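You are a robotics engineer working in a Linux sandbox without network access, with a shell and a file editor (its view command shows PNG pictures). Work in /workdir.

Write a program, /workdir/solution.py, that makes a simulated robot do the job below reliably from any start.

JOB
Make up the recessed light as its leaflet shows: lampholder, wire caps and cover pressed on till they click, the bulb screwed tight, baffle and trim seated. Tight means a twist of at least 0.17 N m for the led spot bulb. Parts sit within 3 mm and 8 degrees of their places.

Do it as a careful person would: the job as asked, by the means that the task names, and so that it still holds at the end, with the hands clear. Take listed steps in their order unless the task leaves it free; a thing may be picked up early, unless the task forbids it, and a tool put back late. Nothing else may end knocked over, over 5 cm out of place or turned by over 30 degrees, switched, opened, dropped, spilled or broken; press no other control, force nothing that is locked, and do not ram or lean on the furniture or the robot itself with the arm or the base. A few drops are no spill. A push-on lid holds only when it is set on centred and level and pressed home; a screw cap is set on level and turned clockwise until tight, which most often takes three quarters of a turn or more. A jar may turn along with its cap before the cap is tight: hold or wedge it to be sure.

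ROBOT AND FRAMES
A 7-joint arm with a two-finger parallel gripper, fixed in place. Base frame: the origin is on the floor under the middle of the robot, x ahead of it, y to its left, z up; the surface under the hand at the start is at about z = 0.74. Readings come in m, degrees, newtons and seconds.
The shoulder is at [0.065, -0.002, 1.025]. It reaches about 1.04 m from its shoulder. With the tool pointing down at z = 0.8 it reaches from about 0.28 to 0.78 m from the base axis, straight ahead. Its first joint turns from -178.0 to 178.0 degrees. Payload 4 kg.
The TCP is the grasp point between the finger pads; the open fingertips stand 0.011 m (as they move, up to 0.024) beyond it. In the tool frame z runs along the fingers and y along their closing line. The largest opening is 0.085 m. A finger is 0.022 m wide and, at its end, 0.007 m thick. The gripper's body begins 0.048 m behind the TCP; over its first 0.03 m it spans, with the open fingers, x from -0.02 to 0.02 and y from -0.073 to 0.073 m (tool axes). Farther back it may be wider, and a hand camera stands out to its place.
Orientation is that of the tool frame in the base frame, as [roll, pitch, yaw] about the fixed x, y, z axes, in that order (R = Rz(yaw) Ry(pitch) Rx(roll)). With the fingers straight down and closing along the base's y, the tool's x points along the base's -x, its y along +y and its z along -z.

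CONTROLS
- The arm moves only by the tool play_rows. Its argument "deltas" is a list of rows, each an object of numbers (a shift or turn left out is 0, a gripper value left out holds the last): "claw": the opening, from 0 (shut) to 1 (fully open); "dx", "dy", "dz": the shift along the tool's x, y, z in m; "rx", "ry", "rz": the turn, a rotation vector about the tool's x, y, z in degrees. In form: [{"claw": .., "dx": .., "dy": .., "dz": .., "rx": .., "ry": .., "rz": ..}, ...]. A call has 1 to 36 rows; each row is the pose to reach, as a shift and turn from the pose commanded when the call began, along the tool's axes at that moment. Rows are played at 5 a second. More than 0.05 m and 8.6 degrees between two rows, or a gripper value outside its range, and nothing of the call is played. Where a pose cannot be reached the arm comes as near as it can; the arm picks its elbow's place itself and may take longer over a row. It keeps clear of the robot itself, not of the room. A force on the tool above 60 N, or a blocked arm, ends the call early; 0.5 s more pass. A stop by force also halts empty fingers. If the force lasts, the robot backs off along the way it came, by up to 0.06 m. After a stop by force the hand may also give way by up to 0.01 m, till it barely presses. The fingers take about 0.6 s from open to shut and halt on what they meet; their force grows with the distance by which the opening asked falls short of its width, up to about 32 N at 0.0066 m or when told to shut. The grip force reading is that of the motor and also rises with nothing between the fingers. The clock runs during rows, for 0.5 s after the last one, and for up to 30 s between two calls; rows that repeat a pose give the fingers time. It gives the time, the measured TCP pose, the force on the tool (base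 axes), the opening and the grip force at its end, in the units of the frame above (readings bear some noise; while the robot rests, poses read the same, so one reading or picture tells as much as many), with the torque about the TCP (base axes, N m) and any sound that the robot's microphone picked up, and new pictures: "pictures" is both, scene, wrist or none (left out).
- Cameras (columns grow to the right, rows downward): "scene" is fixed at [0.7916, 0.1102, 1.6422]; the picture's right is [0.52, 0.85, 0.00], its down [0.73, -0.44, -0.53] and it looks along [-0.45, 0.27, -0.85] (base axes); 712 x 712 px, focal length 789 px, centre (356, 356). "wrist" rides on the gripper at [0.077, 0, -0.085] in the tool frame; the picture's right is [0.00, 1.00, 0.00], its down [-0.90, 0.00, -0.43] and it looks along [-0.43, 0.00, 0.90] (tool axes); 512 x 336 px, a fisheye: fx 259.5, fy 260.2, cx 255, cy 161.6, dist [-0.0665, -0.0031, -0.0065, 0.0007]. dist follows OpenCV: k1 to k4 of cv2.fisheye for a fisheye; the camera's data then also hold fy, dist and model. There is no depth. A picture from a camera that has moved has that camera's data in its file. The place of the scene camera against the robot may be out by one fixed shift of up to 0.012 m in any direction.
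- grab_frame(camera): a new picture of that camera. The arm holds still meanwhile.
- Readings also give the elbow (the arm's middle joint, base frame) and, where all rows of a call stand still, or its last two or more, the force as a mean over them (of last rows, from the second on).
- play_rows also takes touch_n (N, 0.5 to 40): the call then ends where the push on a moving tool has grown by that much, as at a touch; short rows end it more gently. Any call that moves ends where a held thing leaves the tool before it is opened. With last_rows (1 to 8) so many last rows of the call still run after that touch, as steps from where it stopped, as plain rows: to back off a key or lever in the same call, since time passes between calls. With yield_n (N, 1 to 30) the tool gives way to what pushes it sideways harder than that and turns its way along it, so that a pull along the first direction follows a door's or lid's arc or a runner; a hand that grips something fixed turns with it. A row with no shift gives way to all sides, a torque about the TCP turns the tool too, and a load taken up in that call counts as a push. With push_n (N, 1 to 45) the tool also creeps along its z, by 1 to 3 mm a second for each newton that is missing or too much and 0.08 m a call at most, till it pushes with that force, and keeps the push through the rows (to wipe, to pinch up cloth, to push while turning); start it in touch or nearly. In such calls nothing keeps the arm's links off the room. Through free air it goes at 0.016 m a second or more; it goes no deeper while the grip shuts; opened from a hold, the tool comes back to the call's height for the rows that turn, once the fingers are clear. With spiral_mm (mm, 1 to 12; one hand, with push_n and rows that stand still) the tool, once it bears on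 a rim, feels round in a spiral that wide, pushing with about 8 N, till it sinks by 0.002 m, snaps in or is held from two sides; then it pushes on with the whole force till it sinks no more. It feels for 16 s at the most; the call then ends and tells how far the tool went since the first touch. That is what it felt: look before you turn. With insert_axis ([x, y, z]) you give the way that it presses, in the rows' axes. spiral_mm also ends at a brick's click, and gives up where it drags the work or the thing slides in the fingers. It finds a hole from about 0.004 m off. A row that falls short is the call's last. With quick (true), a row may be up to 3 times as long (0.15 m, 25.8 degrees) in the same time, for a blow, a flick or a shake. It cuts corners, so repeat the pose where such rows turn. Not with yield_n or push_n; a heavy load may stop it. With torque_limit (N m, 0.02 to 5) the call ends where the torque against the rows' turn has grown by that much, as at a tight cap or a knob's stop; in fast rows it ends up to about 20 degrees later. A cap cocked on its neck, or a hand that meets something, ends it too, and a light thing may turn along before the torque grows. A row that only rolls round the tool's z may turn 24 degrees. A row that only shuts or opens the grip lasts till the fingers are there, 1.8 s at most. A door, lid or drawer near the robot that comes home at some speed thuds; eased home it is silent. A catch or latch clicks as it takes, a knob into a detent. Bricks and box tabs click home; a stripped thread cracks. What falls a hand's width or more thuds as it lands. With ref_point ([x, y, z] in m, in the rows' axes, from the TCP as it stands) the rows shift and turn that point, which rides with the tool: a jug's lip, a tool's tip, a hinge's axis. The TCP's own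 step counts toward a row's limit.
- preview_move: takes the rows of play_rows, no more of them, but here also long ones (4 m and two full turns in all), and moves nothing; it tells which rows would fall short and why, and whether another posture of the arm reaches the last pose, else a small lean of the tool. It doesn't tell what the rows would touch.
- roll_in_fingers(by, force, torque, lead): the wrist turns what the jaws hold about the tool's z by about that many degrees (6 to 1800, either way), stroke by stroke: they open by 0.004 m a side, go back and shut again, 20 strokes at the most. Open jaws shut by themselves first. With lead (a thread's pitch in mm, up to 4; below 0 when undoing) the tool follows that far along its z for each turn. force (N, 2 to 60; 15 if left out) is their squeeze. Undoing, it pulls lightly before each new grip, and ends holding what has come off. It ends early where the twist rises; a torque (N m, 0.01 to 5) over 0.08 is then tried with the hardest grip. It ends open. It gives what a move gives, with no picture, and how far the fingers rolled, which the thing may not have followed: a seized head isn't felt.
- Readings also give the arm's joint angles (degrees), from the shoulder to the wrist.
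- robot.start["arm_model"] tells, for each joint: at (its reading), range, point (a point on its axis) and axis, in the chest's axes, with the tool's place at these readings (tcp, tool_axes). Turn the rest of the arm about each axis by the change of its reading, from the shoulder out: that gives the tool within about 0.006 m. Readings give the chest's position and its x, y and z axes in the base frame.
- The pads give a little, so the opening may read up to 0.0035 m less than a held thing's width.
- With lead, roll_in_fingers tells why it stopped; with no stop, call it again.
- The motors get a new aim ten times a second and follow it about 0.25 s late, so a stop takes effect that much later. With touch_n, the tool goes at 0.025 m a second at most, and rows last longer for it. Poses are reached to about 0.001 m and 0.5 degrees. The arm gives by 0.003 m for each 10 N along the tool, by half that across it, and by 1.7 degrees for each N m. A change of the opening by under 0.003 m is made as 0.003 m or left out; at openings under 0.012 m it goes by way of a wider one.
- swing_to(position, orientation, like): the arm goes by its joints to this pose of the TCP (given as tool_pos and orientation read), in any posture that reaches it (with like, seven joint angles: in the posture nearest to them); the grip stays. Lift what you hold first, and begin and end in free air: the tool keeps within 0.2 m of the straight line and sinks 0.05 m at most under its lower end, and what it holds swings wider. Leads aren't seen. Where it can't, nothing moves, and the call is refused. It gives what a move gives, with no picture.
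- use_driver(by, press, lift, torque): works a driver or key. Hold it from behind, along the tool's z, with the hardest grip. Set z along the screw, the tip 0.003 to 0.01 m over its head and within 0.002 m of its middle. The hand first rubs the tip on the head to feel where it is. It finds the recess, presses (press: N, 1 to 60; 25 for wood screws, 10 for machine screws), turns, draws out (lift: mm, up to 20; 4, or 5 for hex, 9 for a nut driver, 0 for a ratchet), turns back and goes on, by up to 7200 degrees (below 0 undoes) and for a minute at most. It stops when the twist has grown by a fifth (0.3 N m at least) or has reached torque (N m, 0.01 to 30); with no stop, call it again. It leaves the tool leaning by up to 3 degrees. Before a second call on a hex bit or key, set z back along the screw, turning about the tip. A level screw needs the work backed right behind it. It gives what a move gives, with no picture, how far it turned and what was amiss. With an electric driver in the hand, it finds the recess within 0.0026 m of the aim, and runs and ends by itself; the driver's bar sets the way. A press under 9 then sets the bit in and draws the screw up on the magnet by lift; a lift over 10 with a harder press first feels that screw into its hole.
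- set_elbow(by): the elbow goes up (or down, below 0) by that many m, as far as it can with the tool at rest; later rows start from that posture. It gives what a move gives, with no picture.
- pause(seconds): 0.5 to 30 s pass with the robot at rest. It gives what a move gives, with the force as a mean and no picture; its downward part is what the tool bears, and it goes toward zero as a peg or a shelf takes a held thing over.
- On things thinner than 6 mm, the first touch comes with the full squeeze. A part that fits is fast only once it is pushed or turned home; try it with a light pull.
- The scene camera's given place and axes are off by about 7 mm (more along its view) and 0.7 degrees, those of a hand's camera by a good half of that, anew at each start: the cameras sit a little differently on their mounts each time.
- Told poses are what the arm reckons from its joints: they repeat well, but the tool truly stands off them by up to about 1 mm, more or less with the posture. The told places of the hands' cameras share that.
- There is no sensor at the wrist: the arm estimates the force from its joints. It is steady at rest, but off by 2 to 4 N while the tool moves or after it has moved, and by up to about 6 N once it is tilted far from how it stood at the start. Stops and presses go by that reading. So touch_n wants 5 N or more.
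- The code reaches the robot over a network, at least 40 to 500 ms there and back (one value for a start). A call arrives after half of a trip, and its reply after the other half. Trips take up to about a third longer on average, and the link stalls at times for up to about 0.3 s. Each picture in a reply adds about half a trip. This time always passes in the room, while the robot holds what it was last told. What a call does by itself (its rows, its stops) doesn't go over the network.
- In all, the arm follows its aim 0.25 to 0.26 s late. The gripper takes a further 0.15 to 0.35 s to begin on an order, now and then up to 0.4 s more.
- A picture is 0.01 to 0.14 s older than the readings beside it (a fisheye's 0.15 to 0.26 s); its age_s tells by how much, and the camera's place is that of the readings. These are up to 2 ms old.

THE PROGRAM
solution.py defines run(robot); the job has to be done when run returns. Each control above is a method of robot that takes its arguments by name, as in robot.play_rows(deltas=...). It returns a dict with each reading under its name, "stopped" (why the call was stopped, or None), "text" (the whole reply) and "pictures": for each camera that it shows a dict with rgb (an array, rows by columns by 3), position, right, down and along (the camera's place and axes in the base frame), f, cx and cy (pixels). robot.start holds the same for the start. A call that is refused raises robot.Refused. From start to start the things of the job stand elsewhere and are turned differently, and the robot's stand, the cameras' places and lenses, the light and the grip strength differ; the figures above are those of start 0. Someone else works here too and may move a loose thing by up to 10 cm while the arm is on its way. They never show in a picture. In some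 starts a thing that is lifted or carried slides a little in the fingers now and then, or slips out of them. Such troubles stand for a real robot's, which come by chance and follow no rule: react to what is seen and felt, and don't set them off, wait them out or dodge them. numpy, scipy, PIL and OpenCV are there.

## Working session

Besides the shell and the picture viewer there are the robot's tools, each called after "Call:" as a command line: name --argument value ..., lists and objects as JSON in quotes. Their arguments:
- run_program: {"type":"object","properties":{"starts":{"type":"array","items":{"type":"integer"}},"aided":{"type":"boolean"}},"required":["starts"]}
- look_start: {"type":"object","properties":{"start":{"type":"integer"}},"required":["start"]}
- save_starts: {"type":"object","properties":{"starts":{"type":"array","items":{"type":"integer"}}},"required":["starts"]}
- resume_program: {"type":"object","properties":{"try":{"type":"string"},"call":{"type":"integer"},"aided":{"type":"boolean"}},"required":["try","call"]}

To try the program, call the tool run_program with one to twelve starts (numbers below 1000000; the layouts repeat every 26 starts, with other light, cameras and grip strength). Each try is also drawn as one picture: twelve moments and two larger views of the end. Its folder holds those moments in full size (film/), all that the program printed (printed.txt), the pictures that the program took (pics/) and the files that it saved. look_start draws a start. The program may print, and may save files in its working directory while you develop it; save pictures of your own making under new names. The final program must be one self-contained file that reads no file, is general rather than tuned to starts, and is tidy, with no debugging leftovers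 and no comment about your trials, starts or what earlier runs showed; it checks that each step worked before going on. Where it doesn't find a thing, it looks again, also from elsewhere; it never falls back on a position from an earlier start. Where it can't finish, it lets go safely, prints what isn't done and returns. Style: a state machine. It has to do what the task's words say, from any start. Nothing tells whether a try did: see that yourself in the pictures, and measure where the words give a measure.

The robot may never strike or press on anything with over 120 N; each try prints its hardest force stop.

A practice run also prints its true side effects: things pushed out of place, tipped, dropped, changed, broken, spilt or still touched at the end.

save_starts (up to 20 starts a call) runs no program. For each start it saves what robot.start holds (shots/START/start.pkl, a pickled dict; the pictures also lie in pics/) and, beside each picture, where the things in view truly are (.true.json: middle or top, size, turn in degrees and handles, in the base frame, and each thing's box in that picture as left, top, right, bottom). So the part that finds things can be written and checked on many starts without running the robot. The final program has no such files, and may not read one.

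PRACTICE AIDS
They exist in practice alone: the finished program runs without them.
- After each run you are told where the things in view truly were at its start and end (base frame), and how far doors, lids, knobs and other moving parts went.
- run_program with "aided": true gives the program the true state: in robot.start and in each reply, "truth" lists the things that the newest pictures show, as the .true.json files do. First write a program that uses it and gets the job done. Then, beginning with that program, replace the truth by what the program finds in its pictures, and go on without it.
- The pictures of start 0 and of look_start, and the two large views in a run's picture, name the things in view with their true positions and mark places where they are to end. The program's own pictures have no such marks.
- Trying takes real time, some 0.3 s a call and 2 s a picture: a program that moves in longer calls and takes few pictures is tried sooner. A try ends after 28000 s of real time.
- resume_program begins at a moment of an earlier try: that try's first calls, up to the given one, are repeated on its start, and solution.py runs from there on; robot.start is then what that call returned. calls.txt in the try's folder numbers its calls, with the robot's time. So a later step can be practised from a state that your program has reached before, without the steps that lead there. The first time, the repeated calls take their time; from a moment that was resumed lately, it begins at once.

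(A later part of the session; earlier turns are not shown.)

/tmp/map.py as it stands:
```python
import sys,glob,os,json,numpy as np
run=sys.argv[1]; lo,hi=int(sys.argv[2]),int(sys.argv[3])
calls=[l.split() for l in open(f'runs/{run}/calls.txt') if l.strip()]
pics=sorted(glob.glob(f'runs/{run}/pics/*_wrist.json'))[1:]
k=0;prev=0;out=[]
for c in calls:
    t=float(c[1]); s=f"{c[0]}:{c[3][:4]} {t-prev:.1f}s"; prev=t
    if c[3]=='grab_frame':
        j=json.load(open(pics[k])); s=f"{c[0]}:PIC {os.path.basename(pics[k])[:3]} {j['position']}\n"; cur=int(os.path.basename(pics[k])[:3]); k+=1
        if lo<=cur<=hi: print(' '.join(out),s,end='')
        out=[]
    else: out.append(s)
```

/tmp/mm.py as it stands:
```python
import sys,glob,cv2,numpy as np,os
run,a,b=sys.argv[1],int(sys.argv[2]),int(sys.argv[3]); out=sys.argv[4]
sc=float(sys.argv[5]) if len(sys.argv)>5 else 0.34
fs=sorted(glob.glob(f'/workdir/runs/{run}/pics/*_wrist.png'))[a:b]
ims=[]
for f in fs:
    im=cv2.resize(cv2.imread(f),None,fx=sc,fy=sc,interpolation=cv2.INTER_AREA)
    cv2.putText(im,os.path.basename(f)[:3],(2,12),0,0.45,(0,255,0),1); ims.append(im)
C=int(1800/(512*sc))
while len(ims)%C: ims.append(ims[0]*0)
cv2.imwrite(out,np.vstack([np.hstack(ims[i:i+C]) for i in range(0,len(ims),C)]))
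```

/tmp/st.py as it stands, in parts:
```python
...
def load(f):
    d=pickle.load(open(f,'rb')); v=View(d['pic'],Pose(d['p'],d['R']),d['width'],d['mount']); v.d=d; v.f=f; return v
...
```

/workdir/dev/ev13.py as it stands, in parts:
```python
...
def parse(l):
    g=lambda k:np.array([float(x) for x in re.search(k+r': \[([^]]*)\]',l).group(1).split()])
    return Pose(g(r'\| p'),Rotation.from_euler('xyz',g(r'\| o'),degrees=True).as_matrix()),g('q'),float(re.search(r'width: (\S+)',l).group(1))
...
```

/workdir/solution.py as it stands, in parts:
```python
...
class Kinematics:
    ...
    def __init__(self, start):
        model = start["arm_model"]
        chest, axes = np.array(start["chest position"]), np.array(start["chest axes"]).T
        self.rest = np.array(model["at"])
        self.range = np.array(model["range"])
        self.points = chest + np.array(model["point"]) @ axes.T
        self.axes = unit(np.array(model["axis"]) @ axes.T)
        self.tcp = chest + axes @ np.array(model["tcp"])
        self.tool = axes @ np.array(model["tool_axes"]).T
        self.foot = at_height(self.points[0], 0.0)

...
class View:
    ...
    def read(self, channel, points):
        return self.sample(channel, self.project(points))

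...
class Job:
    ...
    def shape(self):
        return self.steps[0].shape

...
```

View /tmp/m2005.png

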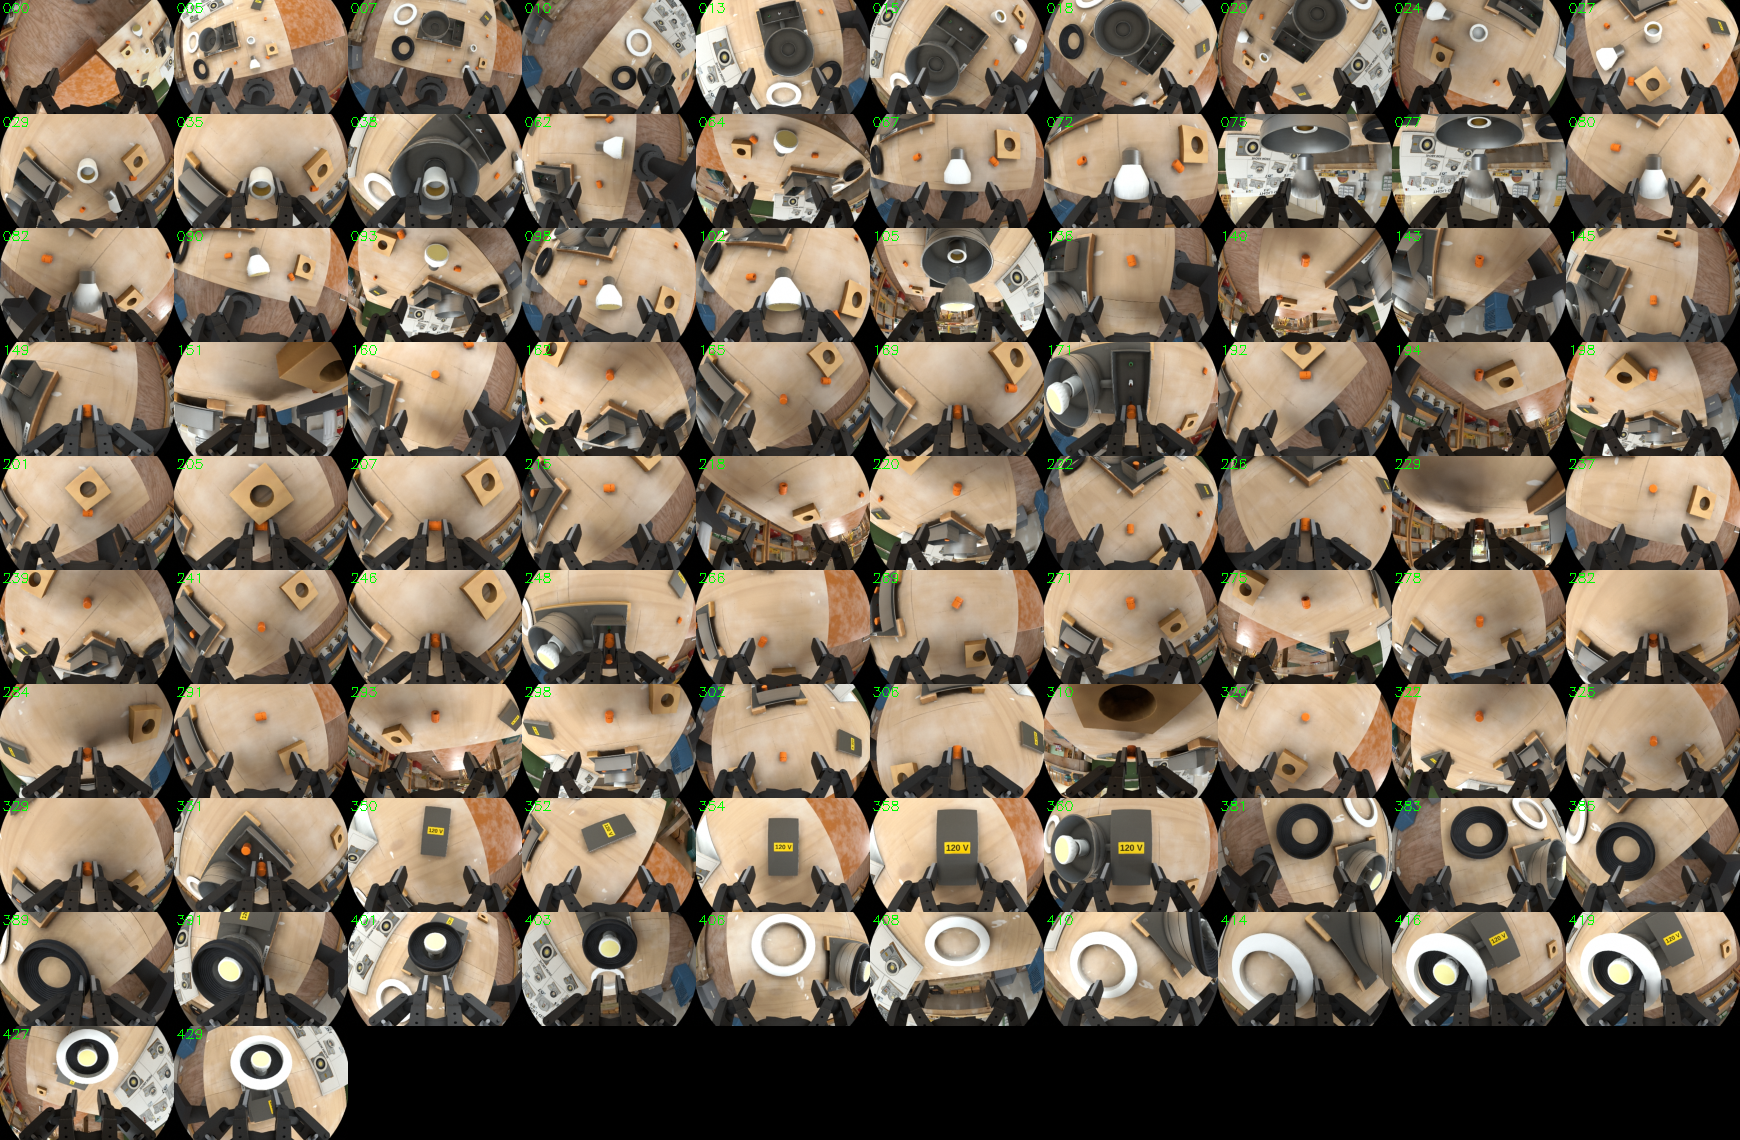

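View /tmp/m2010.png

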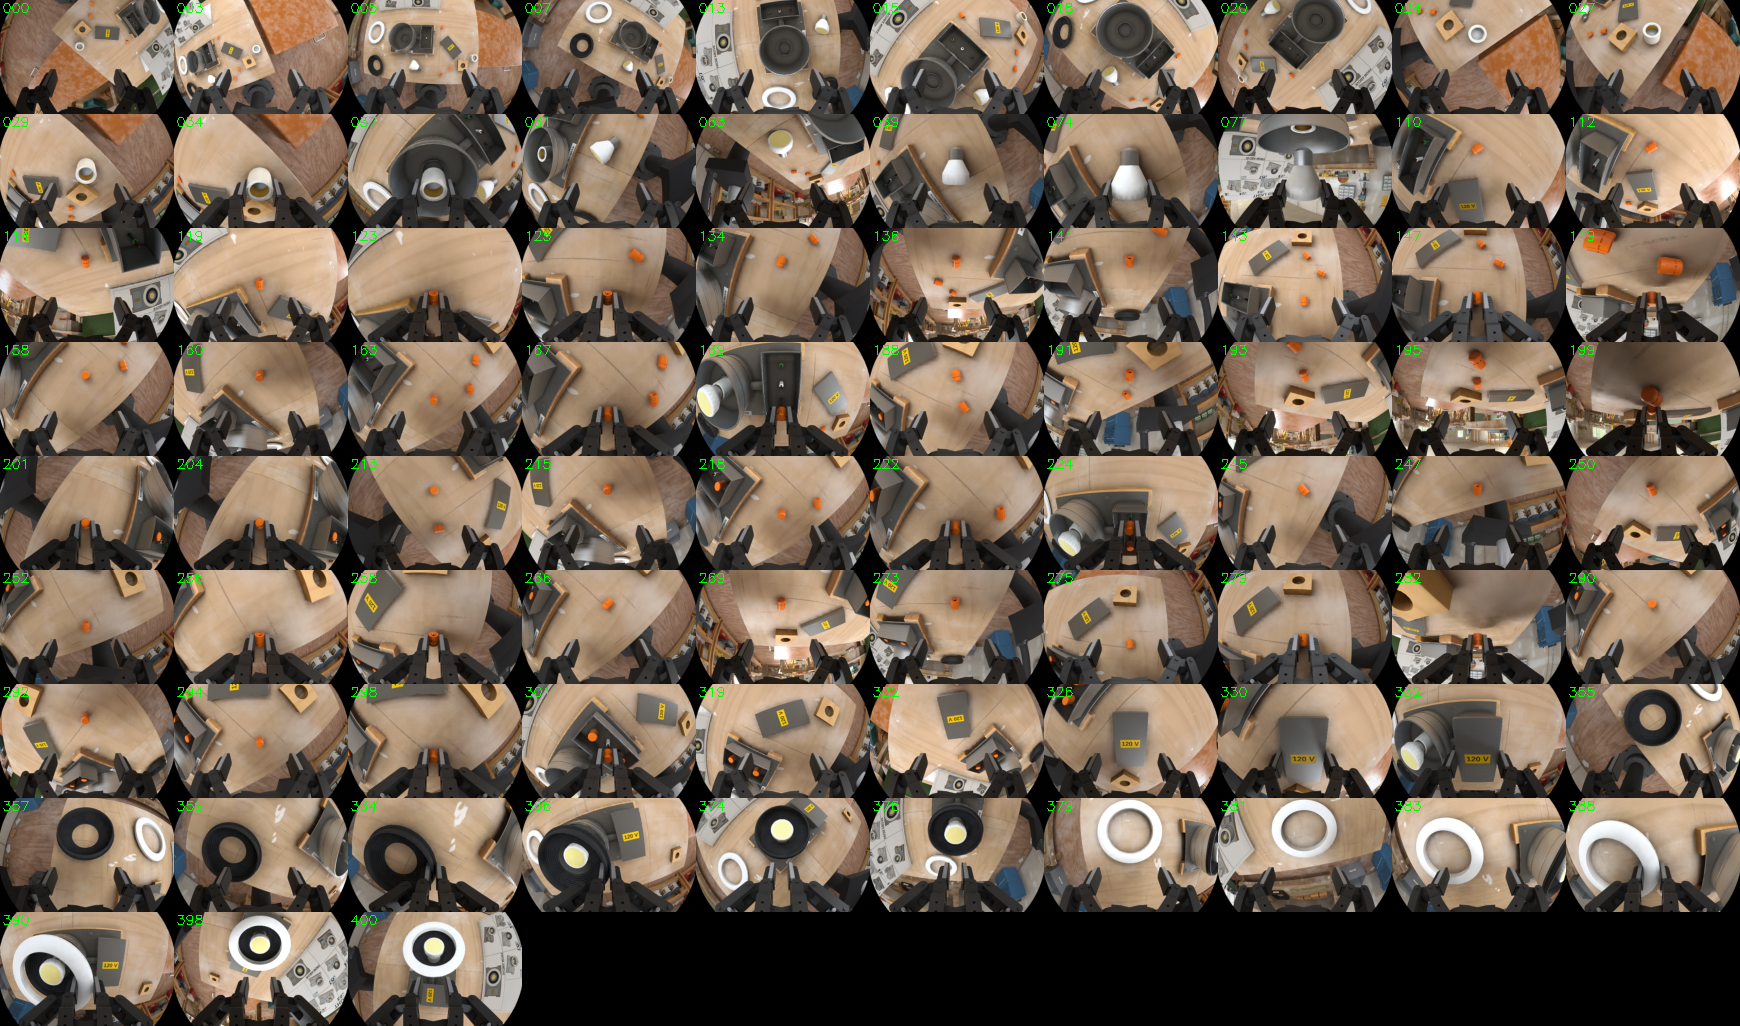

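```bash
cd /workdir && cat > /tmp/box.py <<'E'
import glob,cv2,json,numpy as np,os
ends={2005:(.494,.454),2006:(.529,.348),2007:(.494,.383),2010:(.423,.454)}
rows=[]
for s,(bx,by) in ends.items():
    c=json.load(open(glob.glob(f'runs/064_start{s}/pics/*_scene.json')[0]))
    R=np.column_stack([c[k] for k in('right','down','along')]);q=(np.array([bx,by,.79])-c['position'])@R
    m=q[:2]/q[2]*c['f']+[c['cx'],c['cy']]
    r=[]
    for f in sorted(glob.glob(f'runs/064_start{s}/film/*.png'))[7:]:
        im=cv2.imread(f);k=im.shape[1]/(2*c['cx']);h=70*k
        t=cv2.warpAffine(im,np.array([[130/h,0,130-m[0]*k*130/h],[0,130/h,130-m[1]*k*130/h]]),(260,260))
        cv2.putText(t,f'{s} {os.path.basename(f)}',(2,14),0,0.5,(0,255,0),1);r.append(t)
    rows.append(np.hstack(r))
cv2.imwrite('/tmp/d.png',np.vstack(rows))
E
python3 /tmp/box.py; sed -n '/    def press(self)/,/    def screw(self)/p' solution.py
```

```text
    def press(self):
        """Presses on the part's top, harder and harder, until it clicks."""
        arm = self.arm
        proud = self.fingers_on(self.home(UP * self.shape.height), 0.026 if self.shape is HOLDER else 0.0)
        in_place = -0.004 < proud < 0.004
        for force in (20, 25, 30, 35, 40, 45):
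            if in_place and arm.clicks <= self.clicks:
                arm.push(force, 10)
        self.lift_hand()
        if not in_place or arm.clicks <= self.clicks:
            raise Fault("the " + self.shape.name + " did not click home")
        return "advance"

    def screw(self):
```

View /tmp/d.png

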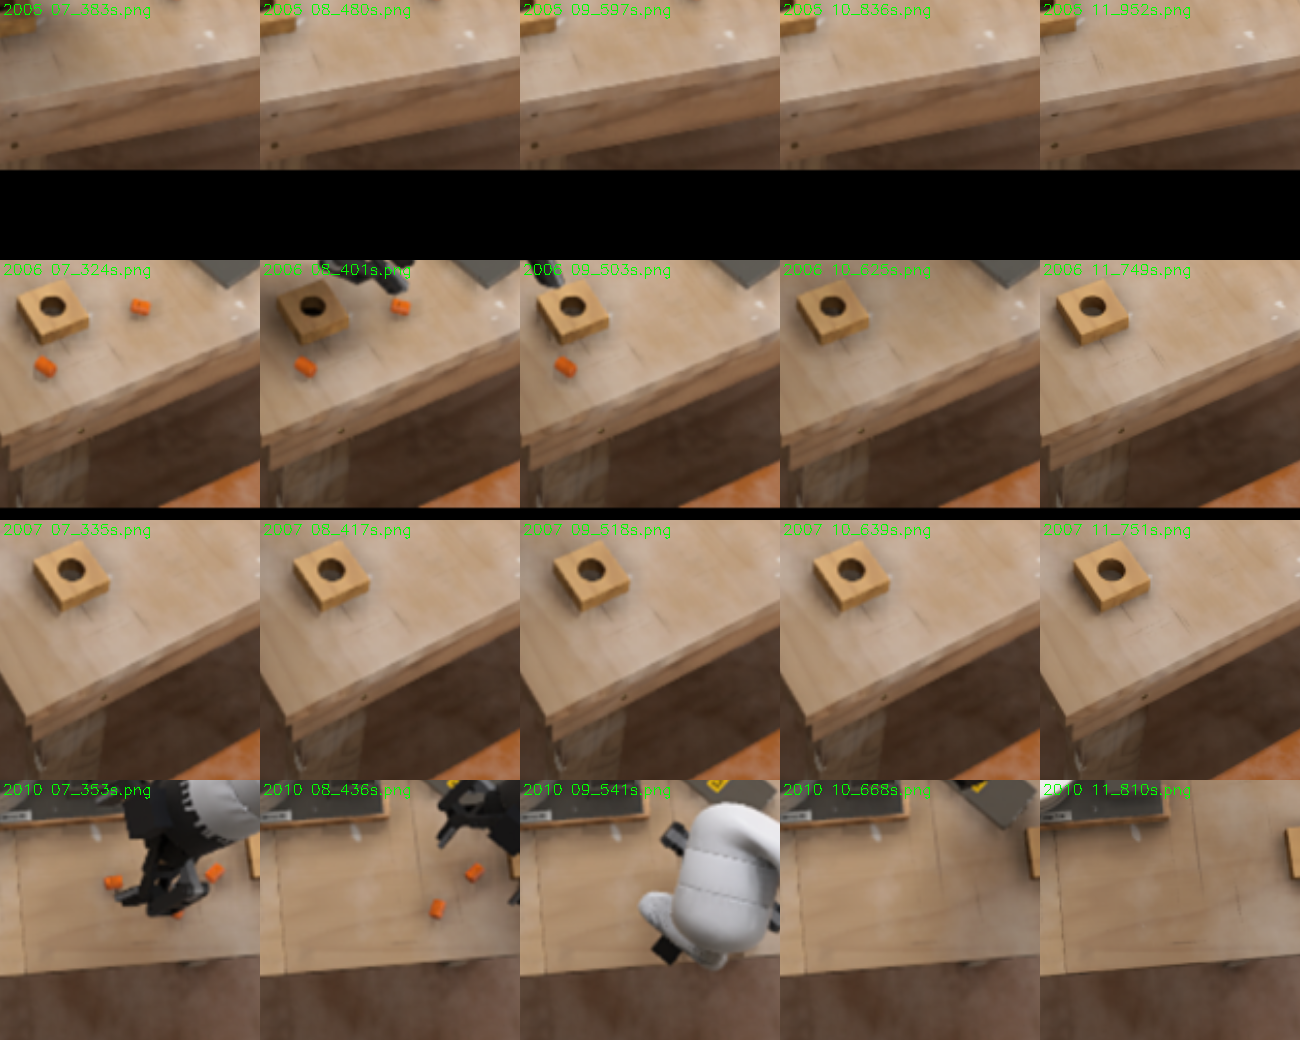

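```bash
cd /workdir && python3 - <<'E'
import glob,cv2,numpy as np,os
r=[]
for s in (2005,2006,2007,2010):
    f=sorted(glob.glob(f'runs/064_start{s}/film/*.png'))[10]
    im=cv2.imread(f);print(f,im.shape)
    im=im[:, :im.shape[0]] if im.shape[1]>im.shape[0]*1.5 else im
    im=cv2.resize(im,None,fx=700/im.shape[0],fy=700/im.shape[0],interpolation=cv2.INTER_CUBIC)
    cv2.putText(im,f'{s} {os.path.basename(f)}',(2,18),0,0.6,(0,255,0),2);r.append(im)
cv2.imwrite('/tmp/d.png',np.vstack([np.hstack(r[:2]),np.hstack(r[2:])]))
E
```

```text
runs/064_start2005/film/10_836s.png (400, 640, 3)
runs/064_start2006/film/10_625s.png (400, 640, 3)
runs/064_start2007/film/10_639s.png (400, 640, 3)
runs/064_start2010/film/10_668s.png (400, 640, 3)
```

View /tmp/d.png

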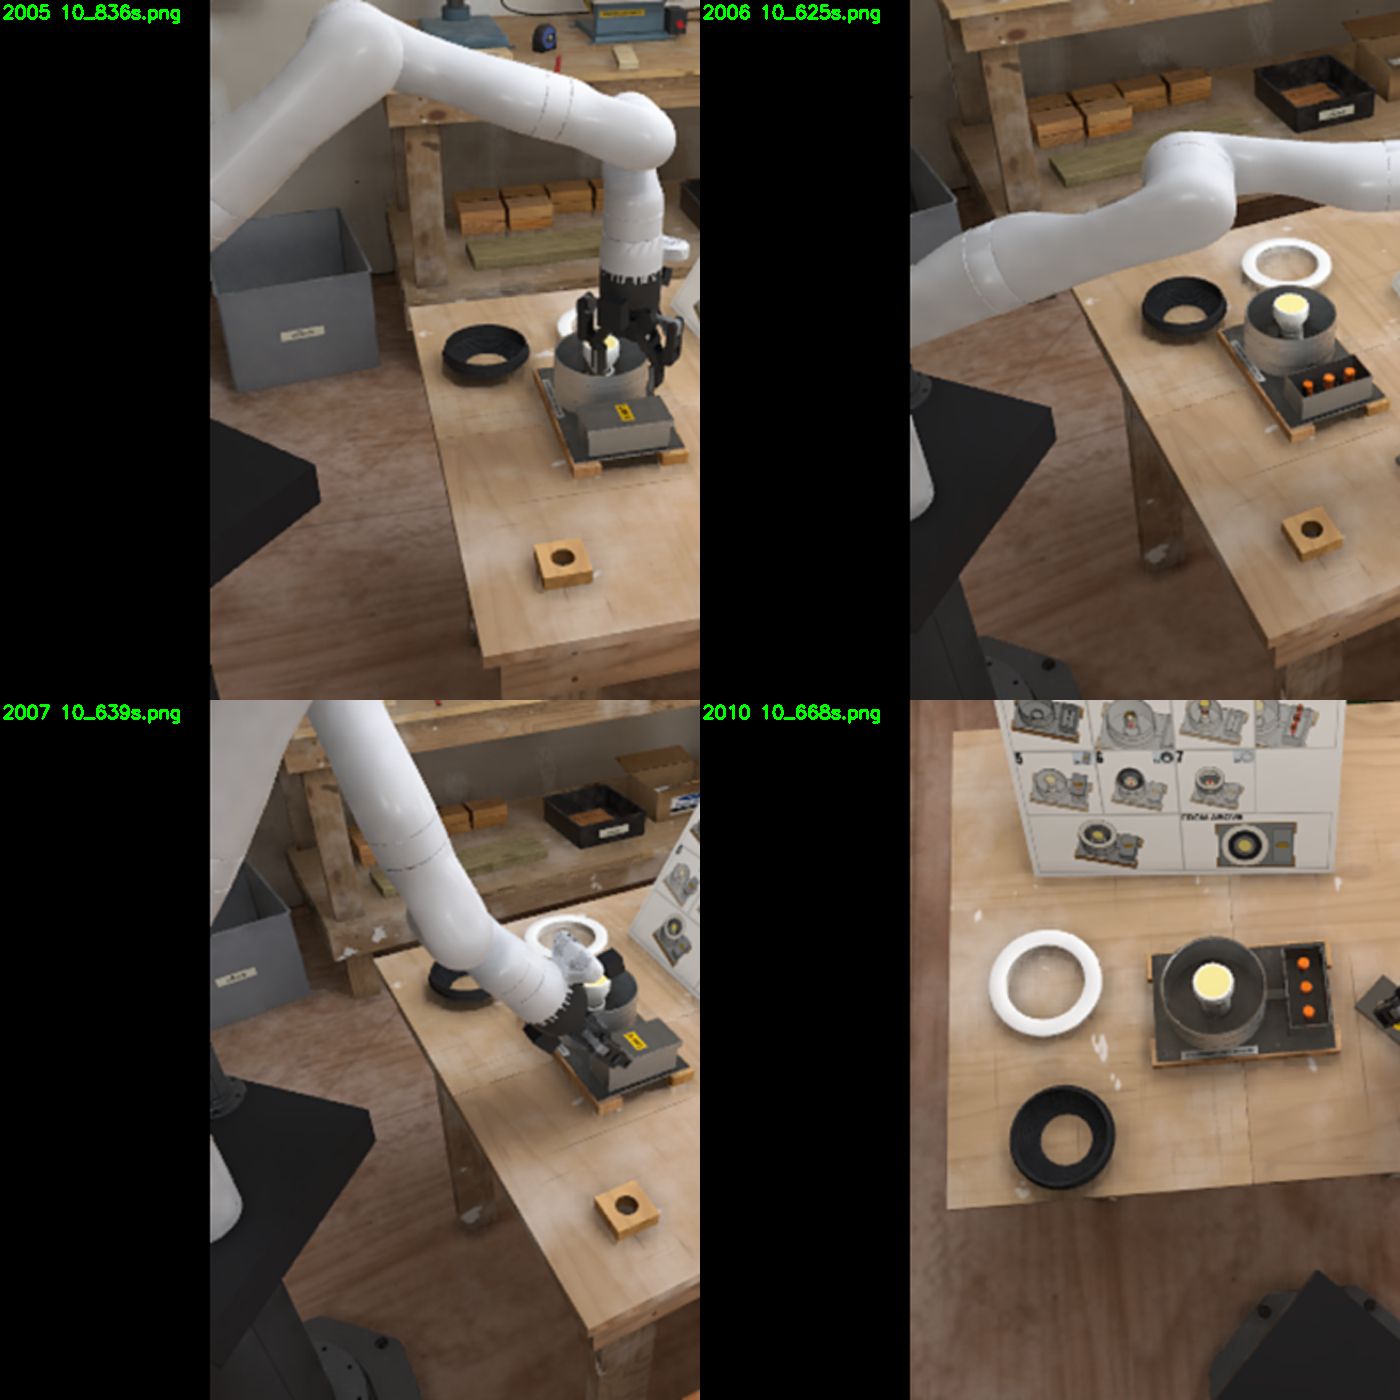

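```bash
cd /workdir && cp solution.py dev/final_064.py && md5sum dev/final_064.py && python3 /tmp/map.py 064_start2005 331 358 | cut -c1-600; echo; python3 /tmp/map.py 064_start2007 280 325 | cut -c1-600
```

```text
cb4aa885fc7677d6026d9e50879a7ab0  dev/final_064.py
286:play 3.8s 287:PIC 331 [0.5712, 0.4546, 0.9137]
288:play 1.6s 289:play 3.2s 290:play 1.8s 291:play 2.0s 292:play 2.0s 293:play 2.1s 294:play 1.2s 295:play 1.3s 296:play 1.6s 297:play 2.7s 298:play 3.1s 299:play 1.8s 300:play 2.8s 301:play 2.1s 302:play 1.5s 303:play 1.9s 304:play 2.9s 305:PIC 350 [0.7525, 0.4361, 0.9448]
306:play 3.2s 307:PIC 352 [0.7393, 0.3422, 0.9199]
308:play 3.5s 309:PIC 354 [0.7602, 0.4392, 0.9141]
310:play 1.4s 311:play 2.9s 312:play 2.2s 313:PIC 358 [0.7607, 0.4376, 0.869]

242:play 1.4s 243:play 3.0s 244:play 1.6s 245:play 1.9s 246:play 1.6s 247:play 1.8s 248:play 1.0s 249:play 1.0s 250:play 1.4s 251:play 2.4s 252:play 3.0s 253:play 1.4s 254:play 2.6s 255:play 1.8s 256:play 1.2s 257:play 1.6s 258:play 3.0s 259:PIC 297 [0.7817, 0.397, 0.945]
260:play 2.9s 261:PIC 299 [0.7607, 0.3019, 0.9208]
262:play 1.8s 263:PIC 301 [0.7697, 0.3596, 0.9236]
264:play 1.3s 265:play 2.7s 266:play 1.8s 267:PIC 305 [0.7693, 0.3583, 0.8777]
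268:play 2.0s 269:swin 1.7s 270:swin 1.5s 271:swin 1.3s 272:swin 1.6s 273:swin 1.3s 274:swin 1.6s 275:swin 1.3s 276:play 1.2s 277:PIC 315 [0.467, 0.3542, 0.953]
```

View /tmp/m2007.png

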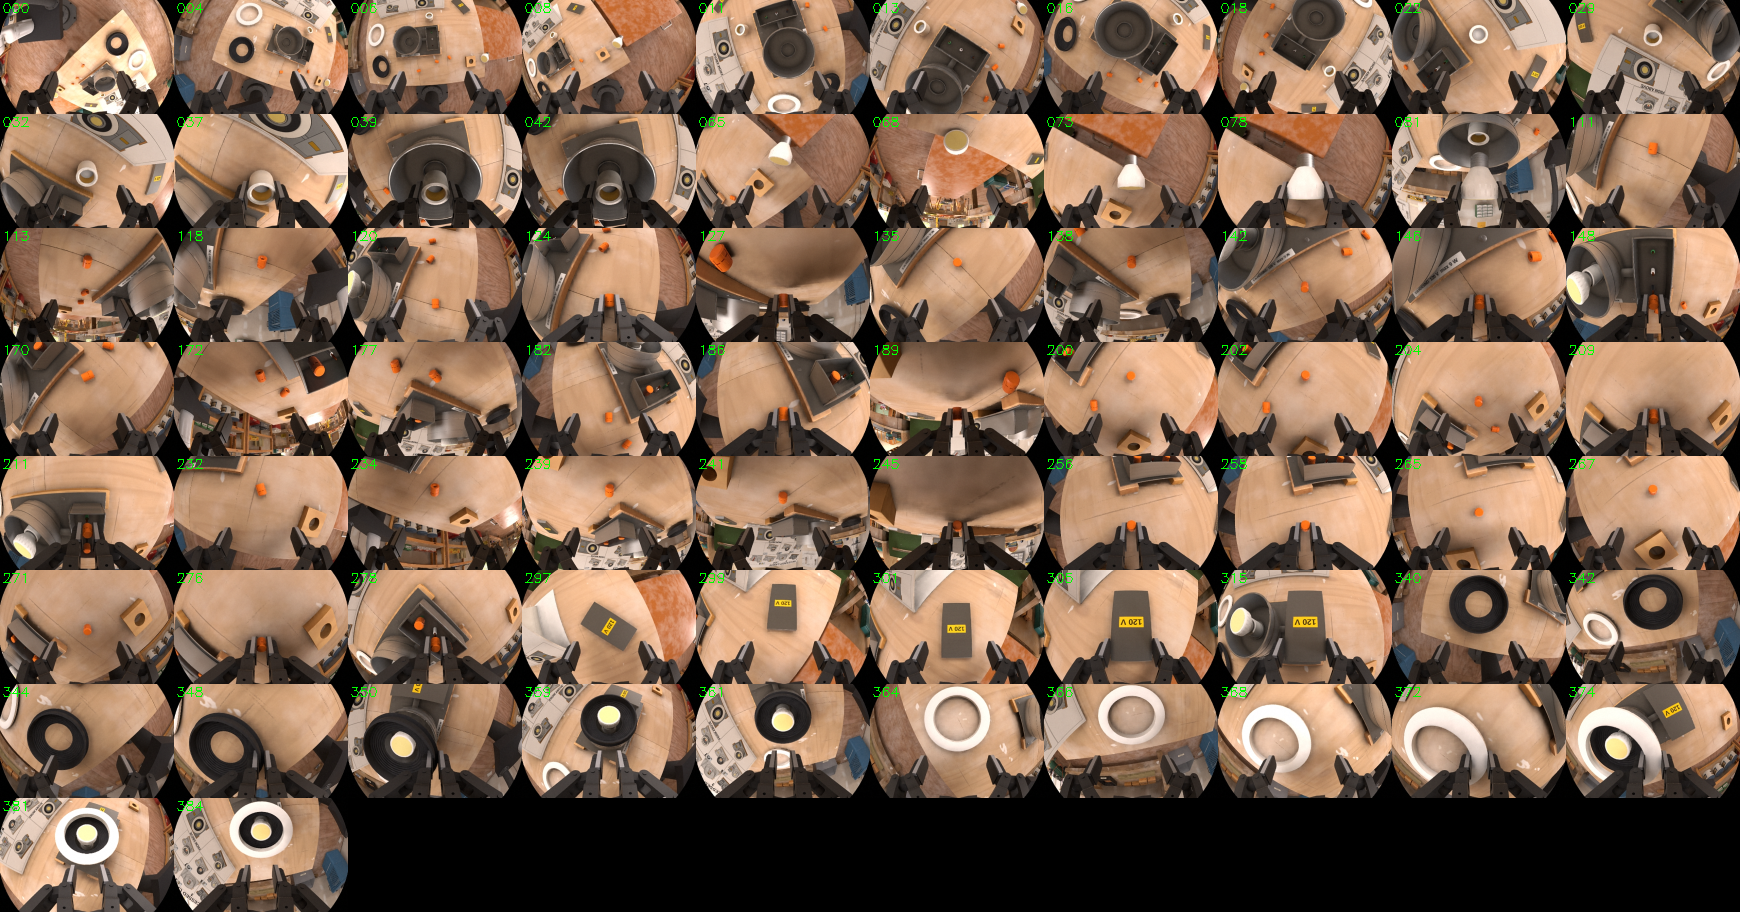

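```bash
cd /workdir && printf 'def run(robot):\n    robot.pause(seconds=0.5)\n' > solution.py && cat solution.py
```

```text
def run(robot):
    robot.pause(seconds=0.5)
```

Call:
resume_program --try "064_start2005" --call 305

```text
start 2005: the program ran to its end; ended at 801 s after 1 calls; force stops 0; side effects: none; picture: runs/065_start2005/film.png
truly, at the start (base frame, m): light baffle middle [0.208, 0.541, 0.758], turned 178.0 degrees; light trim ring middle [0.314, 0.719, 0.749], turned -52.0 degrees; porcelain lampholder middle [0.522, 0.336, 0.759], turned -89.0 degrees; led spot bulb middle [0.438, 0.268, 0.76], turned 32.0 degrees; push-on wire cap middle [0.671, 0.337, 0.747], turned 25.0 degrees; push-on wire cap middle [0.379, 0.351, 0.747], turned 154.0 degrees; push-on wire cap middle [0.492, 0.219, 0.747], turned -88.0 degrees; splice cover middle [0.755, 0.435, 0.745], turned -76.0 degrees
truly, at the end (base frame, m): light baffle middle [0.208, 0.541, 0.758], turned 178.0 degrees; light trim ring middle [0.314, 0.719, 0.749], turned -52.0 degrees; porcelain lampholder middle [0.41, 0.537, 0.781], turned -88.0 degrees; led spot bulb middle [0.41, 0.537, 0.812], turned -138.0 degrees; push-on wire cap middle [0.494, 0.454, 0.79], turned -131.0 degrees; push-on wire cap middle [0.47, 0.431, 0.79], turned 21.0 degrees; push-on wire cap middle [0.517, 0.477, 0.79], turned 167.0 degrees; splice cover middle [0.755, 0.435, 0.745], turned -76.0 degrees; recessed light leaflet middle [0.586, 0.793, 0.873], turned -41.0 degrees
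```

Call:
resume_program --try "064_start2007" --call 259

```text
start 2007: the program ran to its end; ended at 613 s after 1 calls; force stops 0; side effects: none; picture: runs/066_start2007/film.png
truly, at the start (base frame, m): light baffle middle [0.184, 0.524, 0.758], turned 89.0 degrees; light trim ring middle [0.297, 0.7, 0.749], turned 142.0 degrees; porcelain lampholder middle [0.58, 0.477, 0.759], turned -11.0 degrees; led spot bulb middle [0.629, 0.089, 0.755], turned -42.0 degrees; push-on wire cap middle [0.481, 0.257, 0.747], turned -103.0 degrees; push-on wire cap middle [0.325, 0.335, 0.747], turned 145.0 degrees; push-on wire cap middle [0.423, 0.293, 0.747], turned -64.0 degrees; splice cover middle [0.778, 0.396, 0.745], turned 167.0 degrees
truly, at the end (base frame, m): light baffle middle [0.184, 0.524, 0.758], turned 89.0 degrees; light trim ring middle [0.297, 0.7, 0.749], turned 142.0 degrees; porcelain lampholder middle [0.41, 0.467, 0.781], turned 33.0 degrees; led spot bulb middle [0.41, 0.467, 0.812], turned -44.0 degrees; push-on wire cap middle [0.494, 0.383, 0.79], turned -63.0 degrees; push-on wire cap middle [0.47, 0.36, 0.79], turned -30.0 degrees; push-on wire cap middle [0.517, 0.407, 0.79], turned -73.0 degrees; splice cover middle [0.778, 0.396, 0.745], turned 167.0 degrees; recessed light leaflet middle [0.611, 0.675, 0.873], turned -46.0 degrees
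```

```bash
cd /workdir && cp dev/final_064.py solution.py && md5sum solution.py runs/064_start2011/solution.py && python3 -c "import ast;ast.parse(open('solution.py').read());print('parses')" && grep -nE "open\(|truth|pickle|imwrite|imread|DBG|np\.load|np\.save|import " solution.py; grep -n "print(" solution.py; grep -niE "trial|start [0-9]|earlier run|runs? [0-9]" solution.py; sed -n 1,30p solution.py; for s in 2001 2002 2003 2004 2009 2011; do python3 /tmp/mm.py 064_start$s 0 110 /tmp/m$s.png 0.3; done
```

```text
cb4aa885fc7677d6026d9e50879a7ab0  solution.py
cb4aa885fc7677d6026d9e50879a7ab0  runs/064_start2011/solution.py
parses
7:from collections import namedtuple
8:from functools import lru_cache
9:from itertools import islice, permutations, product
10:from operator import attrgetter
12:import cv2
13:import numpy as np
14:from scipy.ndimage import gaussian_filter, gaussian_filter1d
15:from scipy.sparse import coo_matrix
16:from scipy.sparse.csgraph import dijkstra
17:from scipy.spatial import ConvexHull
18:from scipy.spatial.transform import Rotation
2118:            print("Not done:", ", ".join(step.shape.name for step in self.steps), "-", self.trouble)
2120:            print("The light is made up.")
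"""Makes up a recessed light: lampholder, bulb, three wire caps, cover, baffle and trim, in the leaflet's order.

The parts are found by fitting their outlines to pictures of the hand's camera. Each one is taken, carried low,
lowered into its place by feel and made fast there; a click, the rise of the twist or a look shows that it is.
`Job` is the state machine that does so. A state that fails raises `Fault`, and the step begins anew from a look.
"""
from collections import namedtuple
from functools import lru_cache
from itertools import islice, permutations, product
from operator import attrgetter

import cv2
import numpy as np
from scipy.ndimage import gaussian_filter, gaussian_filter1d
from scipy.sparse import coo_matrix
from scipy.sparse.csgraph import dijkstra
from scipy.spatial import ConvexHull
from scipy.spatial.transform import Rotation

UP = np.array([0.0, 0.0, 1.0])
TABLE = 0.74


# ---------------------------------------------------------------- geometry

def unit(v):
    v = np.asarray(v, float)
    return v / np.maximum(np.linalg.norm(v, axis=-1, keepdims=True), 1e-12)
```

View /tmp/m2009.png

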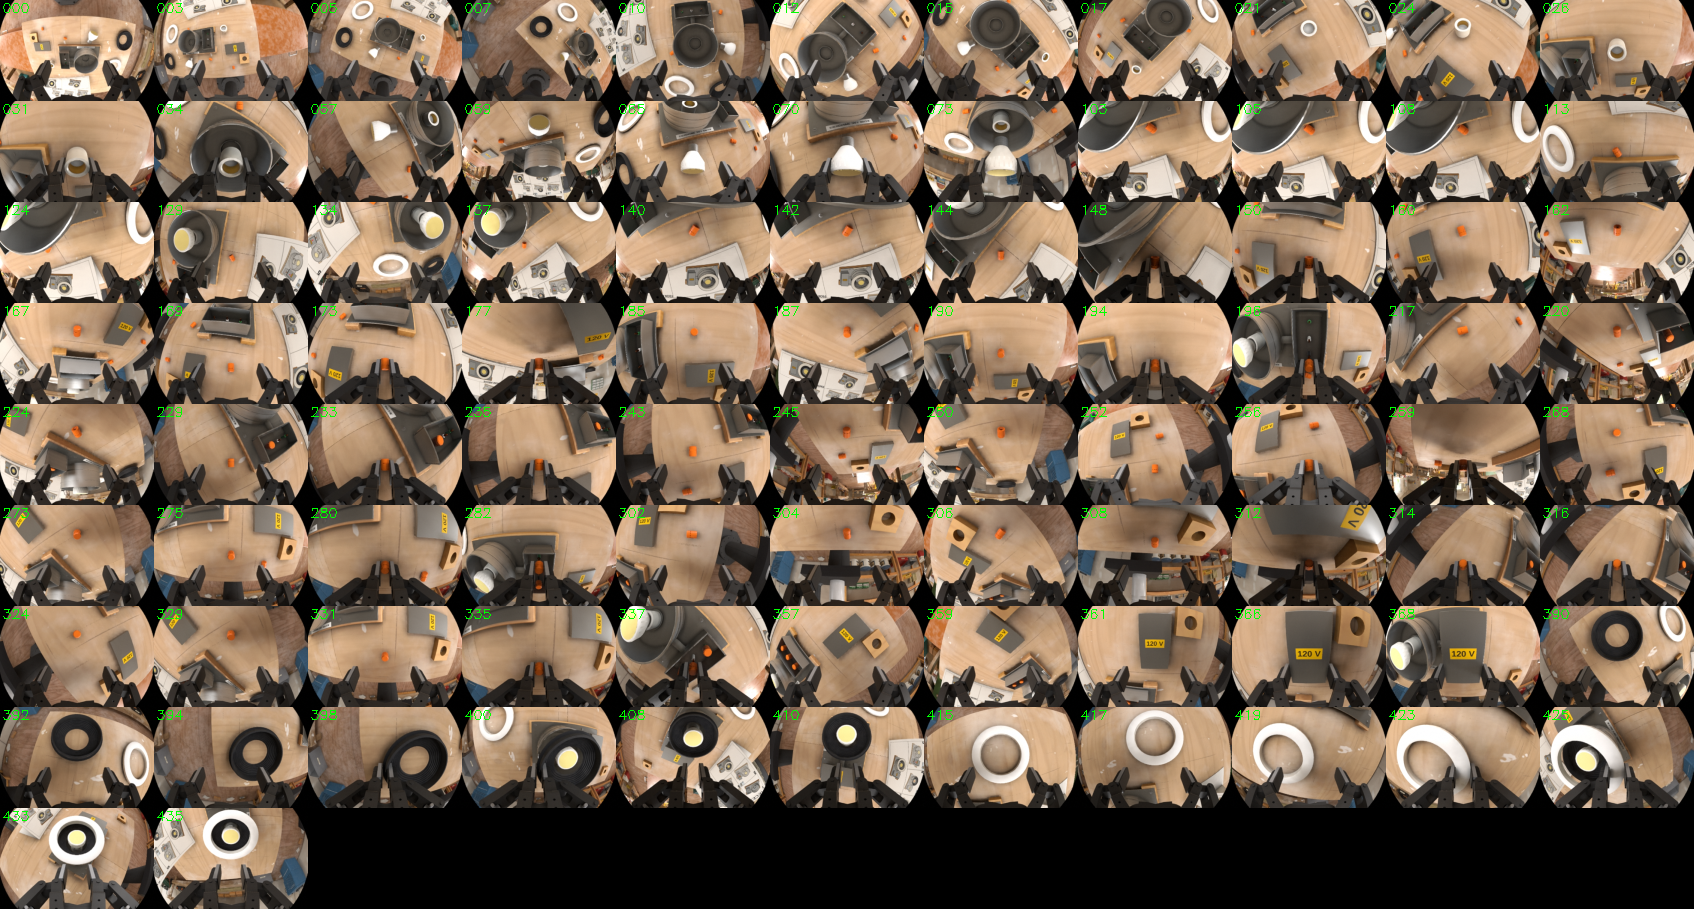

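View /tmp/m2011.png

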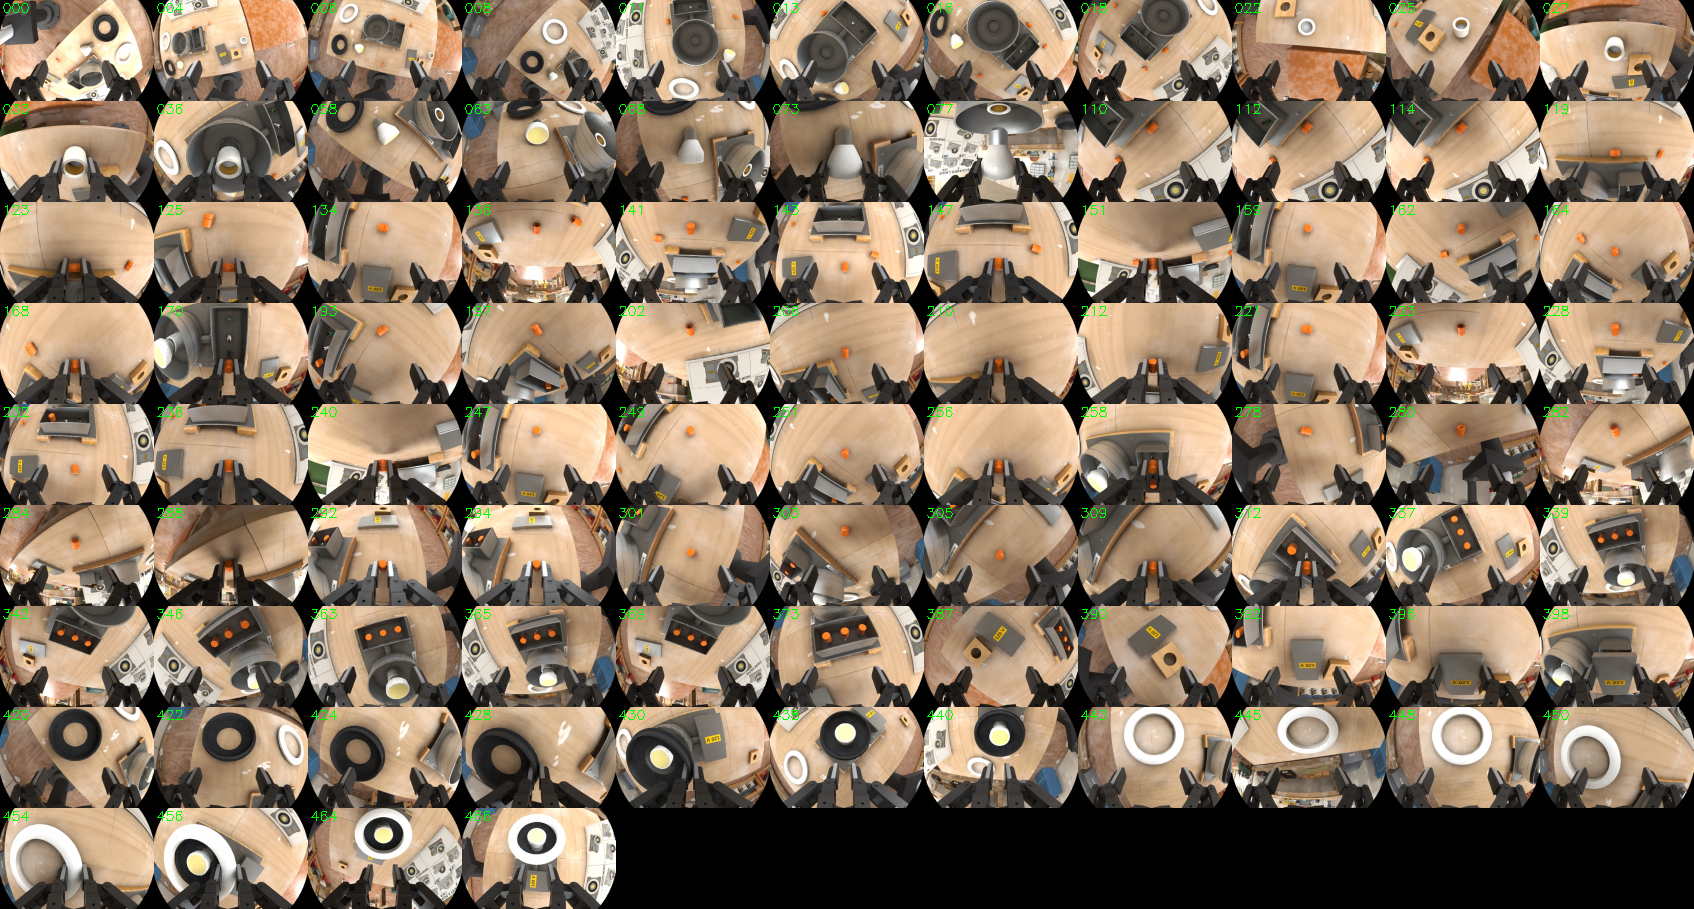

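```bash
cd /workdir && python3 /tmp/map.py 064_start2011 312 390 | cut -c1-700; sed -n '/    def insert(self)/,/    def press(self)/p;/    def advance(self)/,$p' solution.py; grep -n "clicks" solution.py
```

```text
272:play 4.6s 273:PIC 312 [0.4999, 0.454, 0.914]
274:play 1.3s 275:play 3.1s 276:play 1.6s 277:play 1.8s 278:play 2.1s 279:play 1.8s 280:play 1.0s 281:play 1.1s 282:play 1.4s 283:play 2.4s 284:play 2.8s 285:play 1.5s 286:play 2.6s 287:play 2.7s 288:play 2.6s 289:play 2.7s 290:play 2.6s 291:play 2.6s 292:play 1.8s 293:play 1.5s 294:play 1.4s 295:play 1.6s 296:play 1.7s 297:PIC 337 [0.4218, 0.4535, 0.9709]
298:play 3.4s 299:PIC 339 [0.4664, 0.379, 0.9506]
300:swin 10.6s 301:play 1.1s 302:PIC 342 [0.3404, 0.4849, 0.9508]
303:swin 17.4s 304:play 1.2s 305:PIC 346 [0.434, 0.3894, 0.9228]
306:play 1.6s 307:play 1.6s 308:play 2.4s 309:play 2.8s 310:play 1.5s 311:play 2.6s 312:play 2.6s 313:play 2.7s 314:play 2.6s 315:play 2.6s 316:play 2.7s 317:play 1.8s 318:play 1.7s 319:play 1.4s 320:play 1.6s 321:play 1.7s 322:PIC 363 [0.4218, 0.4569, 0.9706]
323:play 1.8s 324:PIC 365 [0.467, 0.3786, 0.9509]
325:swin 10.7s 326:play 1.0s 327:PIC 369 [0.3413, 0.4846, 0.9517]
328:play 7.1s 329:swin 3.9s 330:play 1.9s 331:PIC 373 [0.4583, 0.3937, 0.9196]
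332:play 2.0s 333:swin 3.1s 334:play 1.5s 335:play 1.4s 336:play 2.4s 337:play 2.9s 338:play 1.5s 339:play 2.6s 340:play 2.7s 341:play 1.8s 342:play 1.2s 343:play 1.6s 344:play 2.5s 345:PIC 387 [0.4254, 0.2808, 0.9448]
346:play 3.5s 347:PIC 390 [0.4414, 0.1891, 0.9208]
    def insert(self):
        """Lowers the part into its place, feeling round for the opening where it lands too high."""
        arm, place, step = self.arm, self.move.place, self.steps[0]
        self.land(place)
        arm.push(14 if step.finish == "press" else 6)
        sunk, entered = (0.0045, 0.007) if self.shape is BULB else (0.003, 0.003)
        if self.height_over(place) > sunk:
            self.check_grip()
        if self.height_over(place) > sunk:
            arm.push(12, spiral_mm=4)
        if self.holding() and -0.007 < self.height_over(place) <= entered:
            self.let_go(place, self.move.play)
            return step.finish
        arm.go(arm.pose.shifted(UP * (step.rise - self.height_over(place))), 0.005)
        self.refusals += 1
        if self.refusals % 2 == 0 or arm.clicks < self.clicks:
            raise Fault("the " + self.shape.name + " would not go in")
        return "carry"

    # ---- making a part fast

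    def press(self):
    def advance(self):
        """Goes on to the leaflet's next step."""
        self.thing.fixed = True
        self.done.append((self.steps.pop(0), self.thing))
        self.thing, self.spots, self.clicks = None, [], self.arm.clicks
        self.faults = self.picks = self.misses = self.refusals = 0
        self.arm.failed.clear()
        return "locate" if self.steps else "retreat"

    # ---- trouble and the end

    def go_back(self):
        """Takes up the last step again, since its part was heard to pop loose."""
        step, self.thing = self.done.pop()
        self.steps.insert(0, step)
        self.thing.fixed, self.clicks = False, self.arm.clicks
        return "locate"

    def recover(self):
        """Frees the hand, puts aside what it still holds and takes the step up again."""
        if self.planner is None:
            self.bench = None
            self.arm.rise(0.1)
            return "survey"
        if not self.steps:
            return "retreat"
        if self.holding():
            self.arm.go(self.arm.pose.shifted(UP * 0.01))
            self.check_grip(anyhow=self.shape is not CAP)
            grasp = self.move.grasp._replace(tool=self.arm.pose, grip=self.grip, posture=self.arm.joints)
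            moves = (move for manner in ("upright", "handy", "as held")
                     for move in self.planner.ways_aside(self.thing, [grasp], manner))
            self.move = next(moves, self.move._replace(place=self.thing.pose, final=False))
            return "carry"
        dropped = self.grip is not None
        if dropped:
            self.thing.pose, self.grip = self.arm.pose @ self.grip, None
        self.arm.rise(0.03)
        if dropped or (self.thing and np.linalg.norm(self.thing.pose.p - self.home.p) < 0.02):
            self.spots = [self.thing.middle]
            self.forget_thing()
        return "examine"

    def give_up(self):
        """Sets down what the hand still holds: where it was taken from, failing that on whatever is below it."""
        arm = self.arm
        if self.holding():
            if self.faults <= MOST_FAULTS + 1:
                arm.travel(hover(self.tool_for(self.thing.pose)))
            arm.lower(arm.pose.shifted(UP * (TABLE - 0.004 - arm.pose(arm.body())[:, 2].min())))
            self.let_go(arm.pose @ self.grip, 0.004)
        return "retreat"

    def retreat(self):
        """Takes the hand clear of everything."""
        self.arm.rise(0.06)
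        return "report"

    def report(self):
        """Tells how the job stands. No state follows."""
        if self.steps:
            print("Not done:", ", ".join(step.shape.name for step in self.steps), "-", self.trouble)
        else:
            print("The light is made up.")


def run(robot):
    Job(robot).run()
905:        self.clicks = 0
911:        self.clicks += ("snap" in reply["text"]) - ("pop" in reply["text"])
1594:        self.faults = self.picks = self.misses = self.refusals = self.clicks = 0
1844:        if self.done and self.arm.clicks < self.clicks:
1995:        if self.refusals % 2 == 0 or arm.clicks < self.clicks:
2002:        """Presses on the part's top, harder and harder, until it clicks."""
2007:            if in_place and arm.clicks <= self.clicks:
2010:        if not in_place or arm.clicks <= self.clicks:
2061:        self.thing, self.spots, self.clicks = None, [], self.arm.clicks
2072:        self.thing.fixed, self.clicks = False, self.arm.clicks
```

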